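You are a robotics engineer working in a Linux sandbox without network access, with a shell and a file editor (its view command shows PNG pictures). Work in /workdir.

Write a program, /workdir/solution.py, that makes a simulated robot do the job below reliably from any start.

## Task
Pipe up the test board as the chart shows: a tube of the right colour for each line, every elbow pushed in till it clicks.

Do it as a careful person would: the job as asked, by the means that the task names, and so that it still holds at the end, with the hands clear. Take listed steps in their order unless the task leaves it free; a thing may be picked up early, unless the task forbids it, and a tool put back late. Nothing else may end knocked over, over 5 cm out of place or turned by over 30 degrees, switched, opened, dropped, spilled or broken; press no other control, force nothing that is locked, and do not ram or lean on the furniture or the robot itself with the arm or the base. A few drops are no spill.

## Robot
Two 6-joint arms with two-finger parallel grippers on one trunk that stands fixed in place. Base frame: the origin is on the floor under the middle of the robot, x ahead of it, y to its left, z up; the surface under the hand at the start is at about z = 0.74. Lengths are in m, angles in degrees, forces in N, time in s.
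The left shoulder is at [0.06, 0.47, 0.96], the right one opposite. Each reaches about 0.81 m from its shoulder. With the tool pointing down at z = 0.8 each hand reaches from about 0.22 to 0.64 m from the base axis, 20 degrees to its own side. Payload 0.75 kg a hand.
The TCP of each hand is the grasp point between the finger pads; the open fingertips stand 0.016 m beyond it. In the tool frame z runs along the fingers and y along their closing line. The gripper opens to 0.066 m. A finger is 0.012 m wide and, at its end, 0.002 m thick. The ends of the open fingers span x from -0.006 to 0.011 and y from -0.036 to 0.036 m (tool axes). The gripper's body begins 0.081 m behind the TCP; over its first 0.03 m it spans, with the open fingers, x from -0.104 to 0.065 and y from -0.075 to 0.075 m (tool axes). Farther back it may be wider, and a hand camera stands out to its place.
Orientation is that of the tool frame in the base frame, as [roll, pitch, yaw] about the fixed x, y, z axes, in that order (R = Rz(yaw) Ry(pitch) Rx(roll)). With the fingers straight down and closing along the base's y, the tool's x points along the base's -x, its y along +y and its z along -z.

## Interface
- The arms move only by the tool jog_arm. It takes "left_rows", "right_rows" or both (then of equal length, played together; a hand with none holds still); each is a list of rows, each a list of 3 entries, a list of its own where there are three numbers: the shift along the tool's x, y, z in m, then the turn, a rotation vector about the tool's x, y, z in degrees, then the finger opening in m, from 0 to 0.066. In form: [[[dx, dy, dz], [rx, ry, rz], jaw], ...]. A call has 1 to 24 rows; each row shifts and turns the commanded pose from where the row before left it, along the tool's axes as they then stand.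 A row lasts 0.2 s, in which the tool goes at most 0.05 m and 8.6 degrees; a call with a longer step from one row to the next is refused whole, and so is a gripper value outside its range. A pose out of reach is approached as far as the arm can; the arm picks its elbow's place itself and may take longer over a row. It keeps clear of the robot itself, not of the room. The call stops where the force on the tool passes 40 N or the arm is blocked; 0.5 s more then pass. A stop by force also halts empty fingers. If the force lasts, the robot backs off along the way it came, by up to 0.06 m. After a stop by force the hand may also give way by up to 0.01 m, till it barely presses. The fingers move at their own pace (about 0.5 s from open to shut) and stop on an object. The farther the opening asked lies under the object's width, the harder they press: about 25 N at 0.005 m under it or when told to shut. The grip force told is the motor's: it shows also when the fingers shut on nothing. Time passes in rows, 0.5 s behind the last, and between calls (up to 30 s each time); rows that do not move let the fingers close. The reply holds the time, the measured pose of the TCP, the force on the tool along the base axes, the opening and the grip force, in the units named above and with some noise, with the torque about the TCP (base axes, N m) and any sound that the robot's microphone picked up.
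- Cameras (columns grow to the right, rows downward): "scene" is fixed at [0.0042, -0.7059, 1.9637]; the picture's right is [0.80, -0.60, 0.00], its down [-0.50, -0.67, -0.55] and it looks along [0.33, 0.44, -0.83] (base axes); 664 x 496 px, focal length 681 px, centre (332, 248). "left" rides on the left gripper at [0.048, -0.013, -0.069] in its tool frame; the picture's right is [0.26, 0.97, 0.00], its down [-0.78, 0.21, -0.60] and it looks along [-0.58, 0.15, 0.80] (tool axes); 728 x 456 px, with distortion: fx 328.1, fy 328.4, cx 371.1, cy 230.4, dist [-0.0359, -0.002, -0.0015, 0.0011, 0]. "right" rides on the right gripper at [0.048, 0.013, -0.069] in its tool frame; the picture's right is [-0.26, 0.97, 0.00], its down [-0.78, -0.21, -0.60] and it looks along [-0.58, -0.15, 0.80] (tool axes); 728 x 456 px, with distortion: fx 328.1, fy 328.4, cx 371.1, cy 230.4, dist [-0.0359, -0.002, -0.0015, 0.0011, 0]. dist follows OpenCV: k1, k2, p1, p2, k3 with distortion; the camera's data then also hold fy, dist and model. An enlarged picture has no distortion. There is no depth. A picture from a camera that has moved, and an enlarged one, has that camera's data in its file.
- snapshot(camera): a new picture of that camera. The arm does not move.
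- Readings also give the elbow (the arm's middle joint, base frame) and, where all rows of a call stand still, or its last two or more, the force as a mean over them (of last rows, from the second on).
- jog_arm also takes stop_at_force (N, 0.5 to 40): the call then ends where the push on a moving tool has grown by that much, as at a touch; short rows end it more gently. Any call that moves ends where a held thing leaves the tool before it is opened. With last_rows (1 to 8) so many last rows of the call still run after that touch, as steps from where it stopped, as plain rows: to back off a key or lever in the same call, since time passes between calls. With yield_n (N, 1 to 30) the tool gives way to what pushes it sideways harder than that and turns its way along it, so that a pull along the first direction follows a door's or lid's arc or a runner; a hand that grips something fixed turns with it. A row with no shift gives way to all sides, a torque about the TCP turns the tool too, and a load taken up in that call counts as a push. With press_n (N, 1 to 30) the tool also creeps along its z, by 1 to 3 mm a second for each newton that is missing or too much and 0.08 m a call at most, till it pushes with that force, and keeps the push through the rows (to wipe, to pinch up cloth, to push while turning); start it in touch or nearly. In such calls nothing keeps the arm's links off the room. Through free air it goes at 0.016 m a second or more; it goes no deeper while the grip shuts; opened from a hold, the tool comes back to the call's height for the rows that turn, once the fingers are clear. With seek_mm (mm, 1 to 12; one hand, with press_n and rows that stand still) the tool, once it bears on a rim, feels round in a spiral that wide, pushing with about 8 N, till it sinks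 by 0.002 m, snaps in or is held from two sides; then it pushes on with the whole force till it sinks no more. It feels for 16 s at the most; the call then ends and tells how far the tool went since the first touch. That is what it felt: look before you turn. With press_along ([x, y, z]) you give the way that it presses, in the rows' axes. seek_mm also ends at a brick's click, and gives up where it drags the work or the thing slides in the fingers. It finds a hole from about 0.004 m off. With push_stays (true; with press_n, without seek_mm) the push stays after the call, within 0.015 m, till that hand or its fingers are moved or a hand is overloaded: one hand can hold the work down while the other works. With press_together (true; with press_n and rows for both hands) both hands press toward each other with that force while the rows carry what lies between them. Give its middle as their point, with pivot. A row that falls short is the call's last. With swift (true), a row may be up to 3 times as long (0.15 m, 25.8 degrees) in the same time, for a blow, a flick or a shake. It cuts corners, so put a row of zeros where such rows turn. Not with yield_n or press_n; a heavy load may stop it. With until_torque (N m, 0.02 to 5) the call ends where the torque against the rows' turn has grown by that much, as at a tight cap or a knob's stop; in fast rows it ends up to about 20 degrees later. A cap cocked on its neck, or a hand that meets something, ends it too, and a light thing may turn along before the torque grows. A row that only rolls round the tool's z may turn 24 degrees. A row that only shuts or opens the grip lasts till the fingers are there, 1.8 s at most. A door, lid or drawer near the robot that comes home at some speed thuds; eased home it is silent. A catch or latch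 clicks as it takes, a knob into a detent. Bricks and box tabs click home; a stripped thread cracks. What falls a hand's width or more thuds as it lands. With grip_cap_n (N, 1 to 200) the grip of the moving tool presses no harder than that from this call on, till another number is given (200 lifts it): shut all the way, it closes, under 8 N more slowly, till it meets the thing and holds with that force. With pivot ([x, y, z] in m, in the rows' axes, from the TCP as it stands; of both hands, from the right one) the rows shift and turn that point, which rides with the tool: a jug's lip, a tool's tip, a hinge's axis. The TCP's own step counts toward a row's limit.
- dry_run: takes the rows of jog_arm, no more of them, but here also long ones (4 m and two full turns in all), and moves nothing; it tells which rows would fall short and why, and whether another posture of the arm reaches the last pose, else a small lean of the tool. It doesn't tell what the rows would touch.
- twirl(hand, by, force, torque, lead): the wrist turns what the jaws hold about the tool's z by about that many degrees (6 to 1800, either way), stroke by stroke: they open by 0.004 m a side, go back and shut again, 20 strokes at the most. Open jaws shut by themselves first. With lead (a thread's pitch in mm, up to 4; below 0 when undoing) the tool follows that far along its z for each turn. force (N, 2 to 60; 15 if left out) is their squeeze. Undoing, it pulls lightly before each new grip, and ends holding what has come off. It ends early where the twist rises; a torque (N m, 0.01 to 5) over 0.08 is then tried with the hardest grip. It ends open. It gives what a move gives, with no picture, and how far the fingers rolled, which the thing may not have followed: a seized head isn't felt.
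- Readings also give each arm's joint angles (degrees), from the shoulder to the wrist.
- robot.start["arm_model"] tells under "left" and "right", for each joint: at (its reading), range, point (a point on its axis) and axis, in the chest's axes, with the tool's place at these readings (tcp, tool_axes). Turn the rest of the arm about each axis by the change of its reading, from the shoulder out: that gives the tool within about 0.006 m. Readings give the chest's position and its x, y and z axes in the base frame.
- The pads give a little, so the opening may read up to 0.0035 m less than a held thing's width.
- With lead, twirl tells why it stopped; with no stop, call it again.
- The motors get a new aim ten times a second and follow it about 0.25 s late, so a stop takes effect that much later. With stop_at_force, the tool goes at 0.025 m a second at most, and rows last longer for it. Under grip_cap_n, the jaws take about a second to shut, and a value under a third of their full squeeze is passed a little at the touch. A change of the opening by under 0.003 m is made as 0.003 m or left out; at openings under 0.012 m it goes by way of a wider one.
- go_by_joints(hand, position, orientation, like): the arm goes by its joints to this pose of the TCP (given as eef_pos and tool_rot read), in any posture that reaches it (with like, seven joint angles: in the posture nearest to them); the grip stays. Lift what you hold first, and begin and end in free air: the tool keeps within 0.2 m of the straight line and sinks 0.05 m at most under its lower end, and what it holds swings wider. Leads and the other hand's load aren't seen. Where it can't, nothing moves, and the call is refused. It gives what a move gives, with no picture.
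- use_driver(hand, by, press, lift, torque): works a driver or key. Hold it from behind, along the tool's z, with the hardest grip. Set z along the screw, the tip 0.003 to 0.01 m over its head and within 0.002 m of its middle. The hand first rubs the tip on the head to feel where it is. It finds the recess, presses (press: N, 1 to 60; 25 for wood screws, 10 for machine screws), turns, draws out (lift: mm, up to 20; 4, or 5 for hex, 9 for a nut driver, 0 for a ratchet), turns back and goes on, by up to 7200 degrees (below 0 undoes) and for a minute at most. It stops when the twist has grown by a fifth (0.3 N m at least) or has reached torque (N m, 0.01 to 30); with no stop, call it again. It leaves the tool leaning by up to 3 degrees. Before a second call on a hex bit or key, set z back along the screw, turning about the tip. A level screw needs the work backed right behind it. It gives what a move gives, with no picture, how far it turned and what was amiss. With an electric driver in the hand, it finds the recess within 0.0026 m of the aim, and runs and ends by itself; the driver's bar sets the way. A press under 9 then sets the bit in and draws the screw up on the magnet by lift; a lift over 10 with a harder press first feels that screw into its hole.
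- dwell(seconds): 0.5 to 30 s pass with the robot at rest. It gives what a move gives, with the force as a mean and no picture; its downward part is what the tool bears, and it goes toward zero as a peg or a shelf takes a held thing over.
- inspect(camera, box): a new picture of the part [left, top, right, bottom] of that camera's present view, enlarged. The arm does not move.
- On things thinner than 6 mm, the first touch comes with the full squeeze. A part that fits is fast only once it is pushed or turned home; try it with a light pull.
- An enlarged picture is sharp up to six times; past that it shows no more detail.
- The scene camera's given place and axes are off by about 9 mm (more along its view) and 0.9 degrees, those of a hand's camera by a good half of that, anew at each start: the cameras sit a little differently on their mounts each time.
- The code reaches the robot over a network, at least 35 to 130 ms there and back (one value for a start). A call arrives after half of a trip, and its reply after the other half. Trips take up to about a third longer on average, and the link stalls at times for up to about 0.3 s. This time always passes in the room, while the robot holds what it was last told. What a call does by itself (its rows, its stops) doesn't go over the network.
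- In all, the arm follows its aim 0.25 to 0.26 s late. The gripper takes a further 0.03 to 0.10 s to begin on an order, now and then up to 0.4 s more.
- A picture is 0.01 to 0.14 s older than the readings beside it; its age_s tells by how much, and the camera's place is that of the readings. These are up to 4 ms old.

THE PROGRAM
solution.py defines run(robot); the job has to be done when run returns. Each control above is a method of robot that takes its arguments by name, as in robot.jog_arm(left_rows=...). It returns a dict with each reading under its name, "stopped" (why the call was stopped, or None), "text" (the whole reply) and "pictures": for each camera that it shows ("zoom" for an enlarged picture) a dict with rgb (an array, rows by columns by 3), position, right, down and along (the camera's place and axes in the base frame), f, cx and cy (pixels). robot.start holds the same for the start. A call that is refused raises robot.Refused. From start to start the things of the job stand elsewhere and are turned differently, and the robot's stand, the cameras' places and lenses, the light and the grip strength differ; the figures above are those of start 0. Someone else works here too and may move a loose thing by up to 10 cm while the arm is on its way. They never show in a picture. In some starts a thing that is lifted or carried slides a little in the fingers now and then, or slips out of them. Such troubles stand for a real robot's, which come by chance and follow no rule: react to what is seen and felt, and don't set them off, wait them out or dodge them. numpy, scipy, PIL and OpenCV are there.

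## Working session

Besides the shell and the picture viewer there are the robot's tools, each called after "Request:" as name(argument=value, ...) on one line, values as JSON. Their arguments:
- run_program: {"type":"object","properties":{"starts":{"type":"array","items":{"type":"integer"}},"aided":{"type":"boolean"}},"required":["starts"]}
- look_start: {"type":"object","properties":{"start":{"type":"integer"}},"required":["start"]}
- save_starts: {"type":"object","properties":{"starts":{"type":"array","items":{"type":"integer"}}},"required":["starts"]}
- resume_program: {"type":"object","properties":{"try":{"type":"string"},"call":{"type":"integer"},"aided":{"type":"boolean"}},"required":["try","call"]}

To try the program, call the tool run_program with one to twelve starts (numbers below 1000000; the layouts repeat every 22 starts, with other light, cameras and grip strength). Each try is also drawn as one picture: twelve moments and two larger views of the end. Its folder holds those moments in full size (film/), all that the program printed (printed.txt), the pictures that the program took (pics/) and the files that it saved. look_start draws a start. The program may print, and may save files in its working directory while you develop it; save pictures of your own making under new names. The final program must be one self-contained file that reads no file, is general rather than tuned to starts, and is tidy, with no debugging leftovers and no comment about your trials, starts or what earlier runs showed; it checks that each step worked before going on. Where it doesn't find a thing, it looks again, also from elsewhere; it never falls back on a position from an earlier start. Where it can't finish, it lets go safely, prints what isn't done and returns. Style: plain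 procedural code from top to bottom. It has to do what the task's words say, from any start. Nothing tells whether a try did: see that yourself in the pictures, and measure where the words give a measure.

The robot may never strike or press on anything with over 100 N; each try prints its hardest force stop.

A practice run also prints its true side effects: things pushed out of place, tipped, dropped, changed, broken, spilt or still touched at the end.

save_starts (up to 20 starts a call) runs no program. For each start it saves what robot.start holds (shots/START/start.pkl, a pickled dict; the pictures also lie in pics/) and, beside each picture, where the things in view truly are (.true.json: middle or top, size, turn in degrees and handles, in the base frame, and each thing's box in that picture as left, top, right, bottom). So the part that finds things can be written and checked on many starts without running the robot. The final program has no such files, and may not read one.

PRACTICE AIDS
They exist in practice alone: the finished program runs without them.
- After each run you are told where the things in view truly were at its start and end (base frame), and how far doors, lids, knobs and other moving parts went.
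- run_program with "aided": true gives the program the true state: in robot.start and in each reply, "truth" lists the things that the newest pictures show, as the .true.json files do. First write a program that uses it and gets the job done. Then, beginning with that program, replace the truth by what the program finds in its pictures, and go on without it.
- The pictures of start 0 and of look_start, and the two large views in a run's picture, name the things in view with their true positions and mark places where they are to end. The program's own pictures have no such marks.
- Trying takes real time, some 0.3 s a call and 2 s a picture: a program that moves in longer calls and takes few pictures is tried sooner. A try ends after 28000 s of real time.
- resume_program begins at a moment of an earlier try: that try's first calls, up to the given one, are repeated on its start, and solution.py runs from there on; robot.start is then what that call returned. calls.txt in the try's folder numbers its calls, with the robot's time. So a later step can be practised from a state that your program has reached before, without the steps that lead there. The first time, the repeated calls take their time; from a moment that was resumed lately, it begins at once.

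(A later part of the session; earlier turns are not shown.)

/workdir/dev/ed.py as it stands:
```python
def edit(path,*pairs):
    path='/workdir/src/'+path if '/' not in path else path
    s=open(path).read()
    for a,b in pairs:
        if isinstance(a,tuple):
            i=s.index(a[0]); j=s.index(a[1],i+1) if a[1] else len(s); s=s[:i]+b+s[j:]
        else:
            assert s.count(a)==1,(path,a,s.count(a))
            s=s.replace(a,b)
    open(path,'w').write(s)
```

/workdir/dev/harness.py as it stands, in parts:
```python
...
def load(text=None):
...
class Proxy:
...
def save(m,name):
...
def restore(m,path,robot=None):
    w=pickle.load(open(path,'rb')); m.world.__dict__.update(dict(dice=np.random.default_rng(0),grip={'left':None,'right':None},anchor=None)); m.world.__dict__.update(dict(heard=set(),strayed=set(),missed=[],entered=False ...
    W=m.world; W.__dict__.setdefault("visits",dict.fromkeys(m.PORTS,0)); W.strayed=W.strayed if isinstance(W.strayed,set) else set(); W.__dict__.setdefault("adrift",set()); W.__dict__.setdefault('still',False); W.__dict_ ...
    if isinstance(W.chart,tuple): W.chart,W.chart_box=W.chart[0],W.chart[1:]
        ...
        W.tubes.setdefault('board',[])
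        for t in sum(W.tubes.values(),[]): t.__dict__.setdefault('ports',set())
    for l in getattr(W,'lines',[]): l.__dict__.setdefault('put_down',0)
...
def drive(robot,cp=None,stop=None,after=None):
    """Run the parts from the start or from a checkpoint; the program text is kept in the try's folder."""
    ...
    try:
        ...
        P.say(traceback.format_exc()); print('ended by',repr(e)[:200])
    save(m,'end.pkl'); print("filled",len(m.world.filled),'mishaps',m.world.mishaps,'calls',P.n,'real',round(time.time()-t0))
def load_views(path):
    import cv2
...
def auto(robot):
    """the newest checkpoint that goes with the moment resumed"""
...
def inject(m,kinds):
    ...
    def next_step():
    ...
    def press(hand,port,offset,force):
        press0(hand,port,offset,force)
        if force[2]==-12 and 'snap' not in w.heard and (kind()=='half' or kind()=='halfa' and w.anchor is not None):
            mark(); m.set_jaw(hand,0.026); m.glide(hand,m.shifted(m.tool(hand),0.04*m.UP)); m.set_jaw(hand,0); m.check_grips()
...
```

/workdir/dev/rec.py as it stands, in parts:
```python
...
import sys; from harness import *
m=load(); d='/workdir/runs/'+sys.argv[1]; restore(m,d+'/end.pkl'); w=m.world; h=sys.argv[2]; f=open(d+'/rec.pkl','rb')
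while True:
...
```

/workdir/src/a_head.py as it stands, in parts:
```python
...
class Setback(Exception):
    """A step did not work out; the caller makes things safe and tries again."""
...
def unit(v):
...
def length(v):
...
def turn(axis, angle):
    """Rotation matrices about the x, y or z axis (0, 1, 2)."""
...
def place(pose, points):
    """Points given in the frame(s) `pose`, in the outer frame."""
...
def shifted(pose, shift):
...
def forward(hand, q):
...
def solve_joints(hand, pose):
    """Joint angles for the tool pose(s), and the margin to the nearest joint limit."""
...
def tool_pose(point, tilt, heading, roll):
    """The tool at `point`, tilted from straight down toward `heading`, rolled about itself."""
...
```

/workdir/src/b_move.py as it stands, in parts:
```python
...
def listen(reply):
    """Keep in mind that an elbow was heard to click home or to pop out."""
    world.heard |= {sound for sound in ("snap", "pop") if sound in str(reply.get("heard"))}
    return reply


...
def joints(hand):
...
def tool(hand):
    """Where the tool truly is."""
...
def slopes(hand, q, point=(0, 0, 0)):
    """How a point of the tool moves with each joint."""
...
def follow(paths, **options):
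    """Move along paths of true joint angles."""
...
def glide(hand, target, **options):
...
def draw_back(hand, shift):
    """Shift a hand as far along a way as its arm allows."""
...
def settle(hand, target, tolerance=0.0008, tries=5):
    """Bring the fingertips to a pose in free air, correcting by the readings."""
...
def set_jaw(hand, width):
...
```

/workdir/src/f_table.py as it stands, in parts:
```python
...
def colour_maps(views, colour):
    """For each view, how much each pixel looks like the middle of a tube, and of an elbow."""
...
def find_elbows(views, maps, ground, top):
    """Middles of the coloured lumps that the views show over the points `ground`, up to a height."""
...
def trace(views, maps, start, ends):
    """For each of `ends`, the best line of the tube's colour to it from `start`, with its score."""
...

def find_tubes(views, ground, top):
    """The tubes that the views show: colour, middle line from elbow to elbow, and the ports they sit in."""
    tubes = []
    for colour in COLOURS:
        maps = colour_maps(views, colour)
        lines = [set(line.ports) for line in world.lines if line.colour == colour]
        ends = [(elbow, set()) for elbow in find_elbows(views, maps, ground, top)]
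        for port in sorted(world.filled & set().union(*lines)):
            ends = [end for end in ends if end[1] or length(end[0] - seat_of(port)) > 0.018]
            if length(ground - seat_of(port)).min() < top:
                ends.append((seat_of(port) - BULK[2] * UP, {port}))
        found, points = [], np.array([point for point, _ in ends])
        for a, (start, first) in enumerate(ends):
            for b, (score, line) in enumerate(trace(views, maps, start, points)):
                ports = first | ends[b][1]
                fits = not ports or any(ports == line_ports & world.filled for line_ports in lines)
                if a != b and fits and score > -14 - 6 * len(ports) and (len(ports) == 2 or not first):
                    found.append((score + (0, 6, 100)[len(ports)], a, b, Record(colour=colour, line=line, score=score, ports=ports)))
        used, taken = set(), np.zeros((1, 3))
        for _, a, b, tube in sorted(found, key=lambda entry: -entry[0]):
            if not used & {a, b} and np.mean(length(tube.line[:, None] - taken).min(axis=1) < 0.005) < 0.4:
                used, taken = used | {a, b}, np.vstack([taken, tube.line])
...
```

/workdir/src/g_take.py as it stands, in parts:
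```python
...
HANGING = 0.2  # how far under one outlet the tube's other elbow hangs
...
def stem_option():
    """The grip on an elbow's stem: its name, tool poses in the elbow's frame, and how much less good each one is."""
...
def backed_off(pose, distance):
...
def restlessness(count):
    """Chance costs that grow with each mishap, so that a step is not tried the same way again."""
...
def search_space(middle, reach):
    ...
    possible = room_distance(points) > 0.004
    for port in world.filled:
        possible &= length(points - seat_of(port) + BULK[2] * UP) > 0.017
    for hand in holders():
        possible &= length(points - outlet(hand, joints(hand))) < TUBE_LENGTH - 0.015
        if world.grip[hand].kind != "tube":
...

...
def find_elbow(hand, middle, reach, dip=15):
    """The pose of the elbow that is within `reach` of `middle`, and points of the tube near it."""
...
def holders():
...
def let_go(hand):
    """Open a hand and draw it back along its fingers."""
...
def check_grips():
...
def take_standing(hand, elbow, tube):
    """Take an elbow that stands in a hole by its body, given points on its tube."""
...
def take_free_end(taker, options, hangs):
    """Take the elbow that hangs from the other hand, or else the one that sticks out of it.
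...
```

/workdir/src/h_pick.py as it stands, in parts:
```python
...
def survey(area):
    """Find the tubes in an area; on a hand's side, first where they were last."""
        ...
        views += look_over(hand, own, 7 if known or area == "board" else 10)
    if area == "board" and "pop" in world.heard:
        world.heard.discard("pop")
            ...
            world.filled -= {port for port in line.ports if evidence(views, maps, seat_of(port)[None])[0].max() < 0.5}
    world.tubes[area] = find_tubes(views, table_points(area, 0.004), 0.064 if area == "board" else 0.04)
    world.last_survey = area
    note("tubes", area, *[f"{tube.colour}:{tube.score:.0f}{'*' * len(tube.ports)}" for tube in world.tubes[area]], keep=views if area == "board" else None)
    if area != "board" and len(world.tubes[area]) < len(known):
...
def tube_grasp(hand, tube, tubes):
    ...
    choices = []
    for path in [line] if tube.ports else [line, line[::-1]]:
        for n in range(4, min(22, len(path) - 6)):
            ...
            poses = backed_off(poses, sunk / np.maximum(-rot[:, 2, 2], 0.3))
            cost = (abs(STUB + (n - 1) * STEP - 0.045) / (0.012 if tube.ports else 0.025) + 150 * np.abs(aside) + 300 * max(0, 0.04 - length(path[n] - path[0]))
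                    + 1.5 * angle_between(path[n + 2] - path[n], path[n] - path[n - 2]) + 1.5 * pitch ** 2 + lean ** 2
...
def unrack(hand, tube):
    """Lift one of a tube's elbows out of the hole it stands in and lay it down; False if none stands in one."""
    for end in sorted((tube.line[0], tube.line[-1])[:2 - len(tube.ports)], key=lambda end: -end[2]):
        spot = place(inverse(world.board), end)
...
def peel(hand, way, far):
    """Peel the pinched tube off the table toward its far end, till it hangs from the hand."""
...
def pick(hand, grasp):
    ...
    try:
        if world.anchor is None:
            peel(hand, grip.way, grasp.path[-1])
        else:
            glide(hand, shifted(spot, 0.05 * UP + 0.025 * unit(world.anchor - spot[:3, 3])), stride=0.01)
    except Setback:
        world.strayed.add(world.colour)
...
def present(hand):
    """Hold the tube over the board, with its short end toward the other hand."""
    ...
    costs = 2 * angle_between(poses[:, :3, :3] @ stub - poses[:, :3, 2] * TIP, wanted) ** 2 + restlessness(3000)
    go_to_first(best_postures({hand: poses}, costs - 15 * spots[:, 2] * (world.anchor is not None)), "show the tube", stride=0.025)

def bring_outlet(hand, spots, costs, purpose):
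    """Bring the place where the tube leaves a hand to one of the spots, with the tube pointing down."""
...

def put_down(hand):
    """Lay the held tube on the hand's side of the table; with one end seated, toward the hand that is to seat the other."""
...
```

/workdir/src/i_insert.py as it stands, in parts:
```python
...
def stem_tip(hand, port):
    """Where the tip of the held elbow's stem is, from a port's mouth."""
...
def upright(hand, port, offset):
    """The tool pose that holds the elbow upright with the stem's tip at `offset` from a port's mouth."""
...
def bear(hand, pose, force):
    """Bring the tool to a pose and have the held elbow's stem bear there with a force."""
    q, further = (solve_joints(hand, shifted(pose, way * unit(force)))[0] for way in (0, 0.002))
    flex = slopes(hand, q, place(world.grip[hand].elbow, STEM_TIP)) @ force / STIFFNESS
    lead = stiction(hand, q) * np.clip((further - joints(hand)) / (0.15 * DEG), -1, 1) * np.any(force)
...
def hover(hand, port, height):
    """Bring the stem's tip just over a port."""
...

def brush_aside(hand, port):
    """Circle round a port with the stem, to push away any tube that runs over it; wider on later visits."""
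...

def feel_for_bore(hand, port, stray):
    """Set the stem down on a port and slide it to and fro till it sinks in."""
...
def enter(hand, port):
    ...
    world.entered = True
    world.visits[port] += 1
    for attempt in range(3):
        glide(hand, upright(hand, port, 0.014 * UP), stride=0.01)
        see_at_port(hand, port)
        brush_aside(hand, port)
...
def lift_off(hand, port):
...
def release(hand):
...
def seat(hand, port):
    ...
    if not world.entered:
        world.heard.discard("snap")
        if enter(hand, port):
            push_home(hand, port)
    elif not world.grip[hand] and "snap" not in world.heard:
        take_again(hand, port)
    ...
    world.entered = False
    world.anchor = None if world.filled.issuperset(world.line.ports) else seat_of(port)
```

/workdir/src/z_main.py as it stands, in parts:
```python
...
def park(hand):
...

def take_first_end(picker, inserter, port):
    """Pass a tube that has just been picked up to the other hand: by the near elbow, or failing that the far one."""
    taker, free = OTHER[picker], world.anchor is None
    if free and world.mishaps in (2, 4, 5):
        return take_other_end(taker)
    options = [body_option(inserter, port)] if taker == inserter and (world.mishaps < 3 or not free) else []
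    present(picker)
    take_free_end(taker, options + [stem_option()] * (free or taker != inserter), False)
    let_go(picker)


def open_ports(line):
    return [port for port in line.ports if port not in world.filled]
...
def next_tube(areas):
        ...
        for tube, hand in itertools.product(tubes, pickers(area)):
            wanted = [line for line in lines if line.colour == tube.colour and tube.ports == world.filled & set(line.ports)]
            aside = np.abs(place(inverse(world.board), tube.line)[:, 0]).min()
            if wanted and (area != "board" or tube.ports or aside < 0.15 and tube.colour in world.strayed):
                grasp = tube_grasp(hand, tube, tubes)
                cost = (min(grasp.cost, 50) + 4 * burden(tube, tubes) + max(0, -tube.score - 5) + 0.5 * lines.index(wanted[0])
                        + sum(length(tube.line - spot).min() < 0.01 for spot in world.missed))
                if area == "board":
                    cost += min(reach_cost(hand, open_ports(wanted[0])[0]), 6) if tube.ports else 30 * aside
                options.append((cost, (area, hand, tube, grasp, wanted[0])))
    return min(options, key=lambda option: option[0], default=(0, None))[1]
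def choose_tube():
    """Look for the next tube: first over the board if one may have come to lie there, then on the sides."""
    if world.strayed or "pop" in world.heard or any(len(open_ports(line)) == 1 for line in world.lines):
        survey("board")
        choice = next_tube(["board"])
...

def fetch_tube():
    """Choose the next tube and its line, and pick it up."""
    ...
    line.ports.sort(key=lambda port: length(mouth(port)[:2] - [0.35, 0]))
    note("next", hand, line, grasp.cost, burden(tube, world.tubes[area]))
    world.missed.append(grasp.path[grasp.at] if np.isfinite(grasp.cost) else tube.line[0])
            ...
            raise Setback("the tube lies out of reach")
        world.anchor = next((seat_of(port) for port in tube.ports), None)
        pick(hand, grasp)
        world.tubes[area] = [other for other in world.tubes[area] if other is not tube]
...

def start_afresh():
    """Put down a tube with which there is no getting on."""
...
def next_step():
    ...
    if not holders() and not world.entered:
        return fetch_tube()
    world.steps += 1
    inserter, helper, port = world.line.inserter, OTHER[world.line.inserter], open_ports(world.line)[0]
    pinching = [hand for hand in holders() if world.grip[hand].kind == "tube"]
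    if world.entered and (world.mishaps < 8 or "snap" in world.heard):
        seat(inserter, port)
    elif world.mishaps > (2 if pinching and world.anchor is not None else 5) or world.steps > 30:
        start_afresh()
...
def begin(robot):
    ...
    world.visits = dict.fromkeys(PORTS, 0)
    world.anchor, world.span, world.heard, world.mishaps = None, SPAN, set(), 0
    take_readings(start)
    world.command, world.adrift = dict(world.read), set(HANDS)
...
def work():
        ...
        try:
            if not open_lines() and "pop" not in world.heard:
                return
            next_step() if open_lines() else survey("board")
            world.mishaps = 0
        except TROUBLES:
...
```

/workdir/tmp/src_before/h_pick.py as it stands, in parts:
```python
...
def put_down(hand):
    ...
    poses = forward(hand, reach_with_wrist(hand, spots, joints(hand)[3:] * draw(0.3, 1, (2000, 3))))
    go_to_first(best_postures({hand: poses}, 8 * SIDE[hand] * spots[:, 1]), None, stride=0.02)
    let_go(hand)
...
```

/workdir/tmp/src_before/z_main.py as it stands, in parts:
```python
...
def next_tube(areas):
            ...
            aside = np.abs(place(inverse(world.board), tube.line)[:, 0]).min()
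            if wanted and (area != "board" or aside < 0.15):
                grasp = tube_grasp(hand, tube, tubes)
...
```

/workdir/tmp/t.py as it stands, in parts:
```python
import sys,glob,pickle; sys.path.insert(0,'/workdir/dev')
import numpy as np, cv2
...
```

```bash
cd /workdir; cp -r src src_038; cat > tmp/e.py <<'E'
import sys; sys.path.insert(0,'/workdir/dev')
from ed import edit
edit('b_move.py',('''    world.heard |= {sound for sound in ("snap", "pop") if sound in str(reply.get("heard"))}
''','''    world.clicked |= "snap" in str(reply.get("heard"))
    if "pop" in str(reply.get("heard")):
        world.doubtful |= world.filled
'''))
edit('g_take.py',('''    for port in world.filled:
        possible &= length(points - seat_of(port) + BULK[2] * UP) > 0.017
''','''    for port in world.filled:
        if length(seat_of(port) - middle) > 0:
            possible &= length(points - seat_of(port) + BULK[2] * UP) > 0.017
'''))
edit('h_pick.py',(('''    if area == "board" and "pop" in world.heard:''','''    world.tubes[area] = find_tubes('''),''),
('''{'*' * len(tube.ports)}''','''{'*' * tube.seated}'''),
('''[line] if tube.ports else [line, line[::-1]]''','''(line, line[::-1])'''),
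('''(0.012 if tube.ports else 0.025)''','''0.025'''),
('''sorted((tube.line[0], tube.line[-1])[:2 - len(tube.ports)], key''','''sorted((tube.line[0], tube.line[-1]), key'''),
('''        if world.anchor is None:
            peel(hand, grip.way, grasp.path[-1])
        else:
            glide(hand, shifted(spot, 0.05 * UP + 0.025 * unit(world.anchor - spot[:3, 3])), stride=0.01)
''','''        peel(hand, grip.way, grasp.path[-1])
'''),
('''costs - 15 * spots[:, 2] * (world.anchor is not None))''','''costs)'''),
(('def put_down(',None),'''def lower_to(hand, spots):
    """Bring a hand to one of the spots, if there is a way, and let go there."""
    poses = forward(hand, reach_with_wrist(hand, spots, joints(hand)[3:] * world.dice.uniform(0.3, 1, spots.shape)))
    go_to_first(best_postures({hand: poses}, 8 * SIDE[hand] * -spots[:, 1]), None, stride=0.02)
    let_go(hand)


def put_down(hand):
    """Lay the held tube on the hand's side of the table, or its free end beside the seated one."""
    draw = world.dice.uniform
    make_room(OTHER[hand])
    if world.anchor is not None:
        return lower_to(hand, world.anchor + draw([-0.15, -0.17, 0.015], [0.1, 0.17, 0.04], (2000, 3)))
    bring_outlet(hand, place(world.board, draw([0.22, 0.02, 0.25], [0.32, 0.1, 0.28], (4000, 3)) * [SIDE[hand], 1, 1]), 0, None)
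    world.grip[hand] = None
    lower_to(hand, tool(hand)[:3, 3] * FLAT + draw([-0.16, -0.03, TABLE_Z + 0.045], [-0.1, 0.03, TABLE_Z + 0.06], (2000, 3)))
    if abs(tool(hand)[1, 3] - world.board[1, 3]) < 0.2:
        world.strayed.add(world.colour)
    world.unsure.add(hand)
    world.tubes[hand] = []
'''))
edit('h_pick.py',('8 * SIDE[hand] * -spots[:, 1]','8 * SIDE[hand] * spots[:, 1]'))
edit('f_table.py',(('def find_tubes(',None),'''def find_tubes(views, ground, top):
    """The tubes that the views show: colour, middle line from elbow to elbow, and whether they are seated."""
    tubes = []
    for colour in COLOURS:
        maps, found = colour_maps(views, colour), []
        loose = find_elbows(views, maps, ground, top)
        for line in world.lines:
            ends = np.array([seat_of(port) - BULK[2] * UP for port in line.ports])
            if line.colour == colour and world.filled.issuperset(line.ports) and length(ground - ends[0]).min() < top:
                loose = loose[length(loose[:, None] - ends).min(axis=1) > 0.018]
                tubes += [Record(colour=colour, line=path, score=score, seated=True) for score, path in trace(views, maps, ends[0], ends[1:])]
        for a, start in enumerate(loose):
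            found += [(score, {a, b}, path) for b, (score, path) in enumerate(trace(views, maps, start, loose)) if a != b and score > -14]
        used = set()
        for score, ends, path in sorted(found, key=lambda entry: -entry[0]):
            taken = np.vstack([np.zeros(3)] + [tube.line for tube in tubes if tube.colour == colour])
            if not used & ends and np.mean(length(path[:, None] - taken).min(axis=1) < 0.005) < 0.4:
                used |= ends
                tubes.append(Record(colour=colour, line=path, score=score, seated=False))
    return tubes
'''))
s=open('/workdir/src/i_insert.py').read()
s=s.replace('"snap" not in world.heard','not world.clicked').replace('"snap" in world.heard','world.clicked').replace('world.heard.discard("snap")','world.clicked = False')
open('/workdir/src/i_insert.py','w').write(s)
edit('i_insert.py',('''    """Bring the tool to a pose and have the held elbow's stem bear there with a force."""
''','''    """Bring the tool to a pose and have the held elbow's stem, or else the fingertips, bear there with a force."""
    point = place(world.grip[hand].elbow, STEM_TIP) if world.grip[hand] else TIP * UP
'''),('slopes(hand, q, place(world.grip[hand].elbow, STEM_TIP))','slopes(hand, q, point)'),
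(('def brush_aside(','def feel_for_bore('),'''def slide_along(hand, port, spots):
    """Take the stem's tip through spots by a port's mouth, as far as they are within reach."""
    q, margin = solve_joints(hand, np.array([upright(hand, port, spot) for spot in spots]))
    follow({hand: q[margin > -2 * DEG]}, stride=0.006)


def stroke_aside(hand, port):
    """Stroke outward from a port with the stem, to bend away any tube that runs over it; farther with each visit."""
    hover(hand, port, 0.003)
    spots, taken = [], np.array([mouth(other) for other in world.filled] + [np.zeros(3)])
    for way in turn(2, world.dice.uniform(0, np.pi) + np.arange(0, 360, 45) * DEG)[:, :, 0]:
        stroke = np.outer(np.arange(0.005, min(0.012 + 0.01 * world.visits[port], 0.052), 0.005), way) + 0.002 * UP
        q, margin = solve_joints(hand, np.array([upright(hand, port, spot) for spot in stroke]))
        free = ((margin > 0) & (room_distance(mouth(port) + stroke) > 0.004) & (load_slack({hand: q}) > -0.02)
                & (length((mouth(port) + stroke)[:, None] - taken).min(axis=1) > 0.018) & (gaps_at({hand: q}) > 0.001))
        stroke = stroke[np.cumprod(free) > 0]
        note("stroke", way, len(stroke))
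        spots += [*stroke, *stroke[-2::-1], 0.002 * UP]
    slide_along(hand, port, spots)
    check_grips()


def brush_aside(hand, port):
    """Circle round a port with the stem, to push away any tube that lies on it."""
    hover(hand, port, 0.004)
    spots = 0.011 * turn(2, world.dice.uniform(0, 2 * np.pi) + np.arange(0, 400, 30) * DEG)[:, :, 0] + 0.003 * UP
    slide_along(hand, port, np.vstack([spots, spots[-1] + 0.004 * UP, 0.006 * UP]))
    note("brushed", stem_tip(hand, port) * 1000)


'''),
('''    world.visits[port] += 1
''','''    world.visits[port] += 1
    if world.visits[port] > 1:
        stroke_aside(hand, port)
'''),
('''    world.anchor = None if world.filled.issuperset(world.line.ports) else seat_of(port)
''','''    world.anchor = None if world.filled.issuperset(world.line.ports) else seat_of(port)
    if not open_lines():
        world.doubtful |= world.filled


def unplug(hand, port):
    """Pull out the elbow of a tube whose other end lies loose, and lift the tube by it."""
    elbow, tube = find_elbow(hand, seat_of(port), 0.012, 40)
    if elbow[2, 2] > -0.95:
        raise Setback(f"no elbow is seen in port {port}")
    take_standing(hand, elbow, tube)
    if not any(lift_off(hand, port) for _ in range(4)):
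        release(hand)
        raise Setback(f"the elbow does not come out of port {port}")
    world.filled.remove(port)
    world.doubtful, world.hanging = set(), -HANGING * UP
    draw_back(hand, 0.2 * UP)


def pressings(hand, port):
    """Tool poses whose shut fingertips rest on the elbow in a port, and their costs."""
    tilts, headings, rolls = (v.ravel() * DEG for v in np.meshgrid(range(0, 50, 5), range(0, 360, 15), (-90, 90)))
    poses = backed_off(tool_pose(seat_of(port) + 0.007 * UP, tilts, headings, rolls), TIP)
    return poses, 2 * tilts + posture_cost(hand, poses)[1] + posture_cost(hand, shifted(poses, 0.07 * UP))[1]


def press_again(port):
    """Press an elbow home once more, as a pull on its tube may have raised it; False if the fingertips meet none."""
    hand = min(HANDS, key=lambda side: pressings(side, port)[1].min())
    poses, costs = pressings(hand, port)
    make_room(OTHER[hand])
    set_jaw(hand, 0)
    for stray in (0, 0.002, 0.002):
        choices = best_postures({hand: shifted(poses, 0.07 * UP)}, costs + restlessness(len(costs)))
        pose = shifted(poses[go_to_first(choices, "the elbow in port " + port)], world.dice.normal(0, stray, 3) * FLAT)
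        settle(hand, shifted(pose, 0.018 * UP), 0.0015, 3)
        glide(hand, shifted(pose, 0.002 * UP), stride=0.008)
        bear(hand, pose, -18 * UP)
        sunk = pose[2, 3] - tool(hand)[2, 3]
        note("pressed", port, hand, (tool(hand)[:3, 3] - pose[:3, 3]) * 1000, np.arccos(-pose[2, 2]) / DEG)
        glide(hand, shifted(pose, 0.07 * UP), stride=0.02)
        if sunk < 0.008:
            return True
    return False
'''))
edit('z_main.py',
(('def take_first_end(','def open_ports('),'''def take_first_end(picker, inserter, port):
    """Pass a tube that has just been picked up to the other hand: by the near elbow, or failing that the far one."""
    taker = OTHER[picker]
    if world.mishaps in (2, 4, 5):
        return take_other_end(taker)
    options = [body_option(inserter, port)] if taker == inserter and world.mishaps < 3 else []
    present(picker)
    take_free_end(taker, options + [stem_option()], False)
    let_go(picker)


'''),
('''line.colour == tube.colour and tube.ports == world.filled & set(line.ports)]''','''line.colour == tube.colour and not tube.seated]'''),
('''(area != "board" or tube.ports or aside''','''(area != "board" or aside'''),
('''                        + sum(length(tube.line - spot).min() < 0.01 for spot in world.missed))
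                if area == "board":
                    cost += min(reach_cost(hand, open_ports(wanted[0])[0]), 6) if tube.ports else 30 * aside
''','''                        + sum(length(tube.line - spot).min() < 0.01 for spot in world.missed) + 30 * aside * (area == "board"))
'''),
('''    if world.strayed or "pop" in world.heard or any(len(open_ports(line)) == 1 for line in world.lines):
''','''    if world.strayed:
'''),
(('def fetch_tube(','    note("next"'),'''def begin_line(line):
    world.line, world.colour, world.anchor, world.last_survey, world.stretched, world.steps = line, line.colour, None, None, False, 0


def fetch_tube():
    """Choose the next tube and its line, and pick it up."""
    area, hand, tube, grasp, line = choose_tube()
    begin_line(line)
    line.inserter = min(HANDS, key=lambda side: sum(reach_cost(side, port) for port in line.ports))
    line.ports.sort(key=lambda port: length(mouth(port)[:2] - [0.35, 0]))
'''),
('''        world.anchor = next((seat_of(port) for port in tube.ports), None)
''',''),
('''def start_afresh():''','''def check_port():
    """Make sure of the next port whose elbow is in doubt."""
    port = max(world.doubtful, key=lambda port: SIDE[world.line.inserter] * -mouth(port)[1])
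    if world.mishaps < 4 and not press_again(port):
        world.filled.remove(port)
        world.strayed |= {line.colour for line in world.lines if port in line.ports}
    world.doubtful.remove(port)


def redo_line(line):
    """Take up a tube again that is seated at one end only."""
    port, = world.filled & set(line.ports)
    begin_line(line)
    park(OTHER[line.inserter])
    world.doubtful.add(port)
    unplug(line.inserter, port)
    world.strayed.discard(line.colour)


def start_afresh():'''),
('''        return fetch_tube()
''','''        half_done = [line for line in world.lines if len(open_ports(line)) == 1]
        return check_port() if world.doubtful else redo_line(half_done[0]) if half_done else fetch_tube()
'''),
('"snap" in world.heard','world.clicked'),
('(2 if pinching and world.anchor is not None else 5)','5'),
('''    world.anchor, world.span, world.heard, world.mishaps = None, SPAN, set(), 0
''','''    world.anchor, world.span, world.clicked, world.doubtful, world.mishaps = None, SPAN, False, set(), 0
'''),
('''            if not open_lines() and "pop" not in world.heard:
                return
            next_step() if open_lines() else survey("board")
''','''            if not open_lines() and not world.doubtful:
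                return
            next_step()
'''))
edit('/workdir/dev/harness.py',("W.__dict__.setdefault(\"visits\"","W.__dict__.setdefault('clicked','snap' in W.heard); W.__dict__.setdefault('doubtful',set(W.filled) if 'pop' in W.heard else set()); W.__dict__.setdefault(\"visits\""),
("t.__dict__.setdefault('ports',set())","t.__dict__.setdefault('seated',len(getattr(t,'ports',()))==2)"),("'snap' not in w.heard","not w.clicked"))
E
dev/py tmp/e.py; grep -n "heard" src/*.py
```

```text
src/b_move.py:16:    """Keep in mind that an elbow was heard to click home or to pop out."""
src/b_move.py:17:    world.clicked |= "snap" in str(reply.get("heard"))
src/b_move.py:18:    if "pop" in str(reply.get("heard")):
```

```bash
cd /workdir; cat > tmp/e.py <<'E'
import sys; sys.path.insert(0,'/workdir/dev')
from ed import edit
edit('i_insert.py',(('''    if not any(lift_off(hand, port) for _ in range(4)):''','''    draw_back(hand, 0.2 * UP)'''),'''    world.filled.remove(port)
    try:
        if not any(lift_off(hand, port) for _ in range(4)):
            release(hand)
            raise Setback(f"the elbow does not come out of port {port}")
    finally:
        if not world.grip[hand]:
            world.filled.add(port)
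    world.doubtful, world.hanging = set(), -HANGING * UP
'''))
E
dev/py tmp/e.py; for s in 55 56 44; do grep -h "== step" runs/038_start$s/log.txt | head -8 | sed -E 's/ [0-9]+s\]/]/; s/== step//; s/.left.: //; s/.right.: //' | tr '\n' ' '; echo; done; sed -n 1,5p runs/038_start55/calls.txt
cat > solution.py <<'E'
import sys; sys.path.insert(0,'/workdir/dev')
from harness import *
def after(m):
    w=m.world
    for h in m.holders(): m.put_down(h)
    m.work()
def run(robot):
    drive(robot,auto(robot),stop=lambda w,P:P.steps>4 or P.steps>1 and len(m_holders(w))==2,after=after)
def m_holders(w): return [g for g in w.grip.values() if g]
E
```

```text
[80]  {None, None}  0 [155]  {'tube', None}  0 [193]  {None, 'stem'}  0 [210]  {'body', None}  0 [245]  {'body', 'stem'}  0 [265]  {None, 'stem'} anchor 1 [279]  {'body', None} anchor 1 [298]  {None, None}  2 
[79]  {None, None}  0 [155]  {'tube', None}  0 [203]  {None, 'stem'}  0 [217]  {'body', None}  0 [265]  {'body', 'stem'}  0 [293]  {None, 'stem'} anchor 1 [307]  {'body', None} anchor 1 [325]  {None, None}  2 
[81]  {None, None}  0 [138]  {None, 'tube'}  0 [174]  {'stem', None}  0 [187]  {None, 'body'}  0 [229]  {'stem', 'body'}  0 [250]  {'stem', None} anchor 1 [264]  {None, 'body'} anchor 1 [282]  {None, None}  2 
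1 1.0 s go_by_joints
2 1.8 s go_by_joints
3 4.2 s jog_arm
4 8.2 s jog_arm
5 8.8 s snapshot
```

Request:
resume_program(try="038_start55", call=279, aided=true)

```text
start 55: the program ran to its end; ended at 640 s after 76 calls; force stops 0; side effects: tb yellow3 a is still touched; tb yellow3 b is still touched; picture: runs/041_start55/film.png
truly, at the start (base frame, m): blue air tube middle [0.37, 0.262, 0.767]; blue elbow middle [0.262, 0.219, 0.747], turned -153.0 degrees; blue elbow middle [0.487, 0.246, 0.747], turned -46.0 degrees; blue air tube middle [0.515, -0.298, 0.757]; blue elbow middle [0.39, -0.312, 0.746], turned -131.0 degrees; blue elbow middle [0.636, -0.29, 0.756], turned -95.0 degrees; blue air tube middle [0.432, 0.287, 0.747]; blue elbow middle [0.383, 0.263, 0.747], turned -86.0 degrees; blue elbow middle [0.503, 0.344, 0.746], turned -70.0 degrees; yellow air tube middle [0.387, 0.136, 0.743]; yellow elbow middle [0.291, 0.081, 0.748], turned 139.0 degrees; yellow elbow middle [0.504, 0.138, 0.75], turned 145.0 degrees; yellow air tube middle [0.419, -0.433, 0.742]; yellow elbow middle [0.324, -0.428, 0.746], turned 145.0 degrees; yellow elbow middle [0.519, -0.41, 0.746], turned -127.0 degrees; red air tube middle [0.439, 0.222, 0.76]
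truly, at the end (base frame, m): blue air tube middle [0.37, 0.262, 0.767]; blue elbow middle [0.262, 0.219, 0.747], turned -153.0 degrees; blue elbow middle [0.487, 0.246, 0.747], turned -46.0 degrees; blue air tube middle [0.515, -0.298, 0.757]; blue elbow middle [0.39, -0.312, 0.746], turned -131.0 degrees; blue elbow middle [0.636, -0.29, 0.756], turned -95.0 degrees; blue air tube middle [0.432, 0.287, 0.747]; blue elbow middle [0.383, 0.263, 0.747], turned -86.0 degrees; blue elbow middle [0.503, 0.344, 0.746], turned -70.0 degrees; yellow air tube middle [0.449, -0.073, 1.102]; yellow elbow middle [0.421, -0.088, 1.213], turned 60.0 degrees; yellow elbow middle [0.46, -0.07, 0.979], turned 157.0 degrees; yellow air tube middle [0.419, -0.433, 0.742]; yellow elbow middle [0.324, -0.428, 0.746], turned 145.0 degrees; yellow elbow middle [0.519, -0.41, 0.746], turned -127.0 degrees; red air tube middle [0.439, 0.222, 0.76]
from (np.float64(0.0008000000000000229), '/workdir/runs/038_start55/cp0279.pkl')
ended by SystemError('dev stop')
filled 0 mishaps 0 calls 355 real 107
```

```bash
cd /workdir; d=$(ls -d runs/041*); grep -vE "refit|spot|swing|arranged" $d/log.txt | cut -c1-170 | head -60
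```

```text
[283 520s] == step {'left': None, 'right': None} anchor 1
[301 546s] hanging 0 0.6958 [ 0.3807 -0.0138  0.7893] stem [ 0.0197 -0.0329 -0.9993] arm [ 0.7381 -0.6737  0.0368]
[306 556s] last 0.8085 along -0.2153 across 0.2582 body
[307 558s] settled 0.0008
[308 560s] opening 0.0118
[309 562s] pull 5 [  0.5046   0.1516 -12.4167]
[310 563s] pull 8 [  0.4211   0.1724 -12.0281]
[311 565s] pull 11 [  0.7477  -0.1973 -11.0273]
[312 566s] pull 14 [  0.6448  -0.097  -10.5582]
[313 568s] pull 17 [ 0.9901 -0.893  -9.454 ]
[314 569s] pull 20 [ 3.045  -3.0963 -6.0434]
[315 572s]    reply: {'heard': 'pop'}
[315 572s] pull 5 [  6.7459 -12.8738  19.2263]
[316 575s] == step {'left': 'body', 'right': None}  0
[334 603s] hanging 0 0.7946 [0.3794 0.1279 0.8716] stem [ 0.0372 -0.7522 -0.6579] arm [ 0.4128 -0.588   0.6956]
[349 628s] hanging 0 0.7959 [ 0.4666 -0.0533  0.9813] stem [-0.4586 -0.6009 -0.6547] arm [-0.0842 -0.7041  0.7051]
[353 637s] last 0.9389 along 0.9189 across 1.0828 stem
[354 639s] settled 0.001
[355 640s] opening 0.0045
[355 640s] == step {'left': 'body', 'right': 'stem'}  0
[355 640s] Traceback (most recent call last):
  File "/workdir/dev/harness.py", line 50, in drive
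    if cp: m.take_readings(robot.start); (after or (lambda m:m.work()))(m)
                                         ~~~~~~~~~~~~~~~~~~~~~~~~~~~~~~^^^
  File "solution.py", line 6, in after
    m.work()
    ~~~~~~^^
  File "/workdir/src/z_main.py", line 245, in work
    checkpoint()
    ~~~~~~~~~~^^
  File "/workdir/src/y_note.py", line 34, in checkpoint
    raise SystemError("dev stop")
SystemError: dev stop
```

```bash
cd /workdir; cat > tmp/e.py <<'E'
import sys; sys.path.insert(0,'/workdir/dev')
from ed import edit
edit('/workdir/dev/harness.py',("    save(m,'end.pkl');","    report(m,robot); save(m,'end.pkl');"),
("def load_views(path):",'''def report(m,robot):
    """true height (mm above 0.777) of the elbow at each port, as far as the cameras show it"""
    seen={}
    for cam in('scene','left','right'):
        for t in robot.snapshot(camera=cam).get('truth') or []:
            if 'elbow' in t['name']:
                c=np.array(t['centre']); p=min(m.PORTS,key=lambda p:m.length(m.mouth(p)[:2]-c[:2]))
                if m.length(m.mouth(p)[:2]-c[:2])<0.012 and c[2]<0.8: seen[p]=(t['name'][0],round((c[2]-0.777)*1000,1))
    print('seen',len(seen),' '.join(f'{p}:{c}{z:g}' for p,(c,z) in seen.items()))
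def load_views(path):'''))
E
dev/py tmp/e.py; ls runs/038_start49/cp* | tail -2; grep -h "== step" runs/038_start49/log.txt | tail -2; cat > solution.py <<'E'
import sys; sys.path.insert(0,'/workdir/dev')
from harness import *
def after(m):
    w=m.world
    report(m,w.robot.robot)
    w.doubtful=set(w.filled)
    m.work(); m.clear_hands()
def run(robot):
    drive(robot,auto(robot),after=after)
E
cat > tmp/t.py <<'E'
import sys,glob; sys.path.insert(0,'/workdir/dev')
from harness import *
m=load()
for d in sorted(glob.glob('/workdir/runs/038_start*'))[:12:2]:
    restore(m,d+'/end.pkl')
    print(d[-2:],' '.join(f"{p}:{min((round(float(m.pressings(h,p)[1].min()),1),h[0]) for h in m.HANDS)}".replace(" ","").replace("'","") for p in m.PORTS))
E
dev/py tmp/t.py
```

```text
runs/038_start49/cp1507.pkl
runs/038_start49/cp1527.pkl
[1507 2570s] == step {'left': None, 'right': 'body'} anchor 13
[1527 2605s] == step {'left': None, 'right': None}  14
44 1:(1.4,l) 2:(0.9,l) 3:(0.5,l) G:(1.4,r) C:(0.5,r) X:(0.8,r) A:(0.6,r) B:(0.4,r) P:(0.2,r) UP:(0.1,r) IN:(0.3,r) OUT:(0.1,r) AUX:(0.1,r) DOWN:(0.0,r)
46 1:(0.6,l) 2:(0.2,l) 3:(0.1,l) G:(1.2,l) C:(0.4,r) X:(0.7,l) A:(0.6,r) B:(0.4,r) P:(0.2,r) UP:(0.1,r) IN:(0.2,l) OUT:(0.2,r) AUX:(0.1,r) DOWN:(0.0,r)
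48 1:(0.6,l) 2:(0.2,l) 3:(0.1,l) G:(1.2,l) C:(0.4,r) X:(0.7,l) A:(0.7,r) B:(0.4,r) P:(0.2,r) UP:(0.1,r) IN:(0.2,l) OUT:(0.2,r) AUX:(0.1,r) DOWN:(0.0,r)
51 1:(1.4,l) 2:(0.9,l) 3:(0.5,l) G:(1.4,r) C:(0.5,r) X:(0.9,r) A:(0.6,r) B:(0.4,r) P:(0.2,r) UP:(0.1,r) IN:(0.3,r) OUT:(0.1,r) AUX:(0.1,r) DOWN:(0.0,r)
53 1:(0.6,l) 2:(0.2,l) 3:(0.1,l) G:(1.2,l) C:(0.4,r) X:(0.7,l) A:(0.7,r) B:(0.4,r) P:(0.2,r) UP:(0.1,r) IN:(0.2,l) OUT:(0.2,r) AUX:(0.1,r) DOWN:(0.0,r)
55 1:(0.6,l) 2:(0.2,l) 3:(0.1,l) G:(1.2,l) C:(0.5,r) X:(0.6,l) A:(0.7,r) B:(0.5,r) P:(0.3,r) UP:(0.1,r) IN:(0.2,l) OUT:(0.2,r) AUX:(0.1,r) DOWN:(0.0,r)
```

```bash
cd /workdir; cat > tmp/e.py <<'E'
import sys; sys.path.insert(0,'/workdir/dev')
from ed import edit
edit('i_insert.py',("pressings(side, port)[1].min())","pressings(side, port)[1].min() + 2 * length(tool(side)[:3, 3] - mouth(port)))"))
E
dev/py tmp/e.py
```

```text
(no output)
```

Request:
resume_program(try="038_start49", call=1527, aided=true)

```text
start 49: the program ran to its end; ended at 2786 s after 114 calls; force stops 1, the hardest at 40 N; side effects: none; picture: runs/042_start49/film.png
truly, at the start (base frame, m): blue air tube middle [0.334, 0.198, 0.746]; blue elbow middle [0.255, 0.213, 0.746], turned -99.0 degrees; blue elbow middle [0.424, 0.248, 0.747], turned -62.0 degrees; blue air tube middle [0.525, -0.388, 0.75]; blue elbow middle [0.41, -0.374, 0.749], turned -75.0 degrees; blue elbow middle [0.604, -0.326, 0.747], turned 58.0 degrees; blue air tube middle [0.437, 0.339, 0.759]; blue elbow middle [0.375, 0.277, 0.746], turned 96.0 degrees; blue elbow middle [0.487, 0.303, 0.746], turned 43.0 degrees; yellow air tube middle [0.366, 0.142, 0.743]; yellow elbow middle [0.277, 0.114, 0.748], turned 152.0 degrees; yellow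 elbow middle [0.481, 0.169, 0.746], turned 93.0 degrees; yellow air tube middle [0.434, -0.375, 0.746]; yellow elbow middle [0.365, -0.386, 0.746], turned 99.0 degrees; yellow elbow middle [0.51, -0.367, 0.746], turned -83.0 degrees; red air tube middle [0.438, 0.265, 0.766]
truly, at the end (base frame, m): blue air tube middle [0.475, 0.004, 0.788]; blue elbow middle [0.458, -0.082, 0.777], turned -85.0 degrees; blue elbow middle [0.448, 0.079, 0.778], turned -64.0 degrees; blue air tube middle [0.455, 0.005, 0.786]; blue elbow middle [0.5, 0.07, 0.778], turned -179.0 degrees; blue elbow middle [0.38, 0.015, 0.778], turned -98.0 degrees; blue air tube middle [0.481, 0.041, 0.799]; blue elbow middle [0.388, 0.071, 0.778], turned -142.0 degrees; blue elbow middle [0.525, 0.021, 0.778], turned -30.0 degrees; yellow air tube middle [0.44, -0.037, 0.786]; yellow elbow middle [0.457, 0.012, 0.777], turned -131.0 degrees; yellow elbow middle [0.379, -0.024, 0.778], turned -124.0 degrees; yellow air tube middle [0.478, -0.087, 0.786]; yellow elbow middle [0.528, -0.132, 0.778], turned -15.0 degrees; yellow elbow middle [0.38, -0.06, 0.778], turned -108.0 degrees; red air tube middle [0.445, -0.036, 0.797]
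from (np.float64(0.000700000000000073), '/workdir/runs/038_start49/cp1527.pkl')
seen 10 P:b1 2:b1 1:b1 IN:b1 3:b3 G:b1 X:y1 OUT:y0 C:y1 AUX:y0
seen 10 P:b0 2:b1 1:b1 IN:b1 3:b1 G:b1 X:y0 OUT:y1 C:y1 AUX:y1
filled 14 mishaps 0 calls 1635 real 125
```

```bash
cd /workdir; d=$(ls -d runs/042*); grep -vE "refit|spot|swing|arranged|== step" $d/log.txt | cut -c1-170 | head -60
```

```text
[1535 2618s] pressed C right [-0.3347 -0.7408 -0.7511] 5.0
[1543 2630s] pressed UP right [-1.343   0.6924 -0.6137] 0.0
[1551 2641s] pressed DOWN right [ 0.3181  0.0319 -0.2224] 0.0
[1559 2654s] pressed P right [-0.402  -1.8962 -0.6001] 0.0
[1565 2664s] pressed AUX right [-0.8196 -0.8589 -0.6286] 0.0
[1572 2677s] pressed B right [ 0.2636 -1.5521 -0.7573] 5.0
[1580 2689s] pressed OUT right [-1.0836 -1.3282 -0.7345] 0.0
[1588 2701s] pressed A right [ 0.9851 -0.7805 -0.8625] 10.0
[1596 2715s] pressed G right [-0.397   0.044  -0.7413] 35.0
[1603 2727s] pressed X right [-1.0908  0.7631  1.0206] 20.0
[1609 2738s] pressed IN right [-1.1376 -1.2936 -0.7627] 10.0
[1618 2753s] pressed 1 left [-0.1825  2.584  -0.399 ] 10.0
[1624 2764s] pressed 2 left [-1.2973  0.9619 -0.0621] 0.0
[1632 2775s] pressed 3 left [0.1728 0.1469 0.1631] 0.0
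```

```bash
cd /workdir; ls runs/038_start47/cp09* runs/038_start45/cp09* runs/038_start44/cp05*| tr '\n' ' '; grep -hE "== step|SETBACK" runs/038_start47/log.txt | awk -F'[][ ]' '$2>880 && $2<1130' | cut -c1-90; cat > solution.py <<'E'
import sys; sys.path.insert(0,'/workdir/dev')
from harness import *
def run(robot):
    S={}
    drive(robot,auto(robot),stop=lambda w,P:len(w.filled)>S.setdefault('n',len(w.filled)) or P.steps>3)
E
```

```text
runs/038_start44/cp0519.pkl runs/038_start44/cp0542.pkl runs/038_start44/cp0573.pkl runs/038_start44/cp0576.pkl runs/038_start44/cp0591.pkl runs/038_start45/cp0914.pkl runs/038_start45/cp0935.pkl runs/038_start45/cp0965.pkl runs/038_start45/cp0990.pkl runs/038_start45/cp0993.pkl runs/038_start47/cp0900.pkl runs/038_start47/cp0930.pkl runs/038_start47/cp0958.pkl runs/038_start47/cp0993.pkl [886 1522s] == step {'left': None, 'right': 'stem'} anchor 9
[900 1543s] == step {'left': 'body', 'right': None} anchor 9
[930 1594s] SETBACK the elbow did not click into port 1
[930 1594s] == step {'left': 'body', 'right': None} anchor 9
[958 1640s] SETBACK the elbow did not click into port 1
[958 1640s] == step {'left': 'body', 'right': None} anchor 9
[993 1704s] SETBACK the elbow did not click into port 1
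[993 1704s] == step {'left': 'body', 'right': None} anchor 9
[1008 1726s] == step {'left': None, 'right': 'stem'} anchor 9
[1022 1744s] == step {'left': 'body', 'right': None} anchor 9
[1058 1809s] SETBACK the elbow did not click into port 1
[1058 1809s] == step {'left': 'body', 'right': None} anchor 9
[1094 1873s] SETBACK the elbow did not click into port 1
[1094 1873s] == step {'left': 'body', 'right': None} anchor 9
[1122 1919s] == step {'left': None, 'right': None}  10
```

Request:
resume_program(try="038_start47", call=930, aided=true)

```text
start 47: the program ran to its end; ended at 1743 s after 73 calls; force stops 0; side effects: none; picture: runs/043_start47/film.png
truly, at the start (base frame, m): blue air tube middle [0.366, 0.219, 0.754]; blue elbow middle [0.267, 0.232, 0.753], turned -97.0 degrees; blue elbow middle [0.495, 0.209, 0.746], turned 166.0 degrees; blue air tube middle [0.64, -0.257, 0.743]; blue elbow middle [0.588, -0.142, 0.746], turned -179.0 degrees; blue elbow middle [0.624, -0.33, 0.747], turned 141.0 degrees; blue air tube middle [0.632, 0.353, 0.747]; blue elbow middle [0.513, 0.352, 0.747], turned 127.0 degrees; blue elbow middle [0.675, 0.383, 0.748], turned 177.0 degrees; yellow air tube middle [0.391, 0.128, 0.744]; yellow elbow middle [0.284, 0.112, 0.746], turned -151.0 degrees; yellow elbow middle [0.491, 0.158, 0.746], turned -92.0 degrees; yellow air tube middle [0.402, -0.384, 0.755]; yellow elbow middle [0.353, -0.372, 0.746], turned 150.0 degrees; yellow elbow middle [0.525, -0.387, 0.746], turned -180.0 degrees; red air tube middle [0.462, 0.323, 0.751]
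truly, at the end (base frame, m): blue air tube middle [0.489, 0.008, 0.779]; blue elbow middle [0.458, -0.083, 0.778], turned -89.0 degrees; blue elbow middle [0.447, 0.08, 0.778], turned -51.0 degrees; blue air tube middle [0.64, -0.257, 0.743]; blue elbow middle [0.588, -0.142, 0.746], turned -179.0 degrees; blue elbow middle [0.624, -0.33, 0.747], turned 141.0 degrees; blue air tube middle [0.474, 0.021, 0.788]; blue elbow middle [0.38, 0.015, 0.778], turned -99.0 degrees; blue elbow middle [0.5, 0.07, 0.778], turned 179.0 degrees; yellow air tube middle [0.391, 0.128, 0.744]; yellow elbow middle [0.284, 0.112, 0.746], turned -151.0 degrees; yellow elbow middle [0.491, 0.158, 0.746], turned -92.0 degrees; yellow air tube middle [0.457, -0.045, 0.777]; yellow elbow middle [0.456, 0.01, 0.777], turned -146.0 degrees; yellow elbow middle [0.38, -0.023, 0.777], turned -119.0 degrees; red air tube middle [0.437, -0.055, 0.788]
from (np.float64(0.0009000000000002895), '/workdir/runs/038_start47/cp0930.pkl')
ended by SystemError('dev stop')
seen 7 P:b1 2:b1 IN:b1 1:b1 X:y0 OUT:y0 UP:r1
filled 10 mishaps 0 calls 1000 real 166
```

```bash
cd /workdir; d=$(ls -d runs/043*); grep -vE "refit|spot|swing|arranged|ring |File|  " $d/log.txt | cut -c1-120 | head -20;  grep -E "press|SETB|stroke|heard" $d/log.txt | cut -c1-140 | sed -E 's/\.([0-9])[0-9]+/.\1/g; s/ +/ /g' | head -70
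```

```text
[930 0s] == step {'left': 'body', 'right': None} anchor 9
[954 1644s] above [0. 0. 0.] [1.0257 0.9159 1.7876]
[963 1657s] swung 0.5 4.181
[969 1671s] pull 8 [-0.0133 -0.5158 -8.3497]
[970 1673s] pull 11 [ 7.4512 -5.7926 10.0443]
[971 1674s] SETBACK the elbow did not click into port 1
[971 1674s] == step {'left': 'body', 'right': None} anchor 9
[984 1713s] swung 0.6639 1.3609
[988 1725s] brushed [0.2137 0.7763 5.1239]
[1000 1742s] Traceback (most recent call last):
SystemError: dev stop

[936 1601s] stroke [0.2 0.9 0. ] 6
[936 1601s] stroke [-0.5 0.8 0. ] 6
[936 1601s] stroke [-0.9 0.2 0. ] 6
[936 1601s] stroke [-0.8 -0.5 0. ] 6
[936 1601s] stroke [-0.2 -0.9 0. ] 6
[936 1601s] stroke [ 0.5 -0.8 0. ] 6
[936 1601s] stroke [ 0.9 -0.2 0. ] 6
[936 1601s] stroke [0.8 0.5 0. ] 6
[955 1646s] press [1.0 0.9 0. ] [-0. -0. -3.] tip [-0.7 -0.2 -1.8] [-9.0, 5.0, 5.2]
[956 1648s] press [ 0. 0. -1.8] [ 0. 0. -4.5] tip [-0.4 -0.1 -4.1] [4.6, -3.2, 7.3]
[957 1649s] press [-0.4 -0.1 -4.1] [-0. -0. -8.] tip [-0.3 -0.0 -7.4] [1.3, 0.1, 10.5]
[958 1651s] press [-0.3 -0.0 -7.4] [ -0. -0. -12.] tip [-0.2 0.0 -8.9] [-1.6, 1.0, 17.9]
[959 1652s] press [-0.2 0.0 -8.9] [ -0. -0. -14.] tip [ -0.1 0.0 -10.0] [8.8, -5.4, 18.6]
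[960 1654s] press [ -0.2 0.0 -10.0] [ -0. -0. -17.] tip [ -0.0 0.1 -10.2] [-11.4, 7.7, 23.4]
[964 1661s] press [ -0.0 -0.6 -10.4] [ -0. -0. -12.] tip [ 0.3 -0.3 -10.3 ] [-7.2, 5.9, 17.2]
[965 1663s] press [ -0.0 -0.6 -10.3 ] [ -0. -0. -16.] tip [ 0.4 -0.3 -10.8 ] [6.9, -3.5, 21.2]
[966 1664s] press [ -0.0 -0.6 -10.8 ] [ -0. -0. -20.] tip [ 0.2 -0.4 -12.9] [0.1, 1.1, 23.1]
[971 1674s] SETBACK the elbow did not click into port 1
[975 1680s] stroke [-0.9 0.0 0. ] 8
[975 1680s] stroke [-0.7 -0.6 0. ] 8
[975 1680s] stroke [-0.0 -0.9 0. ] 8
[975 1680s] stroke [ 0.6 -0.7 0. ] 8
[975 1680s] stroke [ 0.9 -0.0 0. ] 8
[975 1680s] stroke [0.7 0.6 0. ] 8
[975 1680s] stroke [0.0 0.9 0. ] 8
[975 1680s] stroke [-0.6 0.7 0. ] 8
[993 1731s] press [-0.8 0.8 0. ] [-0. -0. -3.] tip [-0.9 0.6 -1.3] [6.8, -4.1, 4.3]
[994 1732s] press [ 0. 0. -1.3] [ 0. -0. -4.5] tip [-0.1 0.2 -3.3] [-11.2, 7.8, 5.4]
[995 1734s] press [-0.1 0.2 -3.3] [-0. -0. -8.] tip [-0.2 0.0 -5.4] [12.8, -8.4, 2.8]
[996 1736s] press [-0.2 0.0 -5.4] [ -0. -0. -12.] tip [ 0.0 0.1 -8.7] [-1.5, 0.0, 14.5]
[997 1737s] reply: {'heard': 'snap'}
[997 1737s] press [ 0.0 0.1 -8.7] [ -0. -0. -14.] tip [ -0.2 0.5 -13.1] [-5.8, 3.5, 13.2]
```

```bash
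cd /workdir; cat dev/zooms.py; ls runs/043_start47/v*; dev/py dev/zooms.py 043 47@936 47@951 47@963 47@975 47@984
```

```text
"""zooms.py RUN start@call ...: the two newest refit views, whole, with the elbow drawn"""
import sys; from harness import *; import cv2
m=load(); ims=[]
for a in sys.argv[2:]:
    s,n=a.split('@'); f=[f for f in sorted(glob.glob(f'/workdir/runs/{sys.argv[1]}_start{s}/v*_refit.pkl')) if int(f.split('/v')[-1][:4])<=int(n)][-1]
    vs,elbow,colour=load_views(f)
    for v in (vs+vs)[:2]:
        im=v.rgb.copy()
        for p in m.project(v,m.place(elbow,np.array([[0,0,0.03],[0,0,0.044]]))): cv2.circle(im,p.astype(int).tolist(),4,(255,0,255),-1)
        cv2.putText(im,a+v.hand[0],(5,30),0,1.1,(255,0,255),2); ims.append(cv2.resize(im,(437,274),interpolation=cv2.INTER_AREA))
while len(ims)%4: ims.append(ims[0]*0)
cv2.imwrite('/workdir/tmp/a.png',np.vstack([np.hstack(ims[i:i+4]) for i in range(0,len(ims),4)])[...,::-1])
runs/043_start47/v0933_refit.pkl
runs/043_start47/v0944_refit.pkl
runs/043_start47/v0963_refit.pkl
runs/043_start47/v0963_swung.pkl
runs/043_start47/v0974_refit.pkl
runs/043_start47/v0984_refit.pkl
runs/043_start47/v0984_swung.pkl
```

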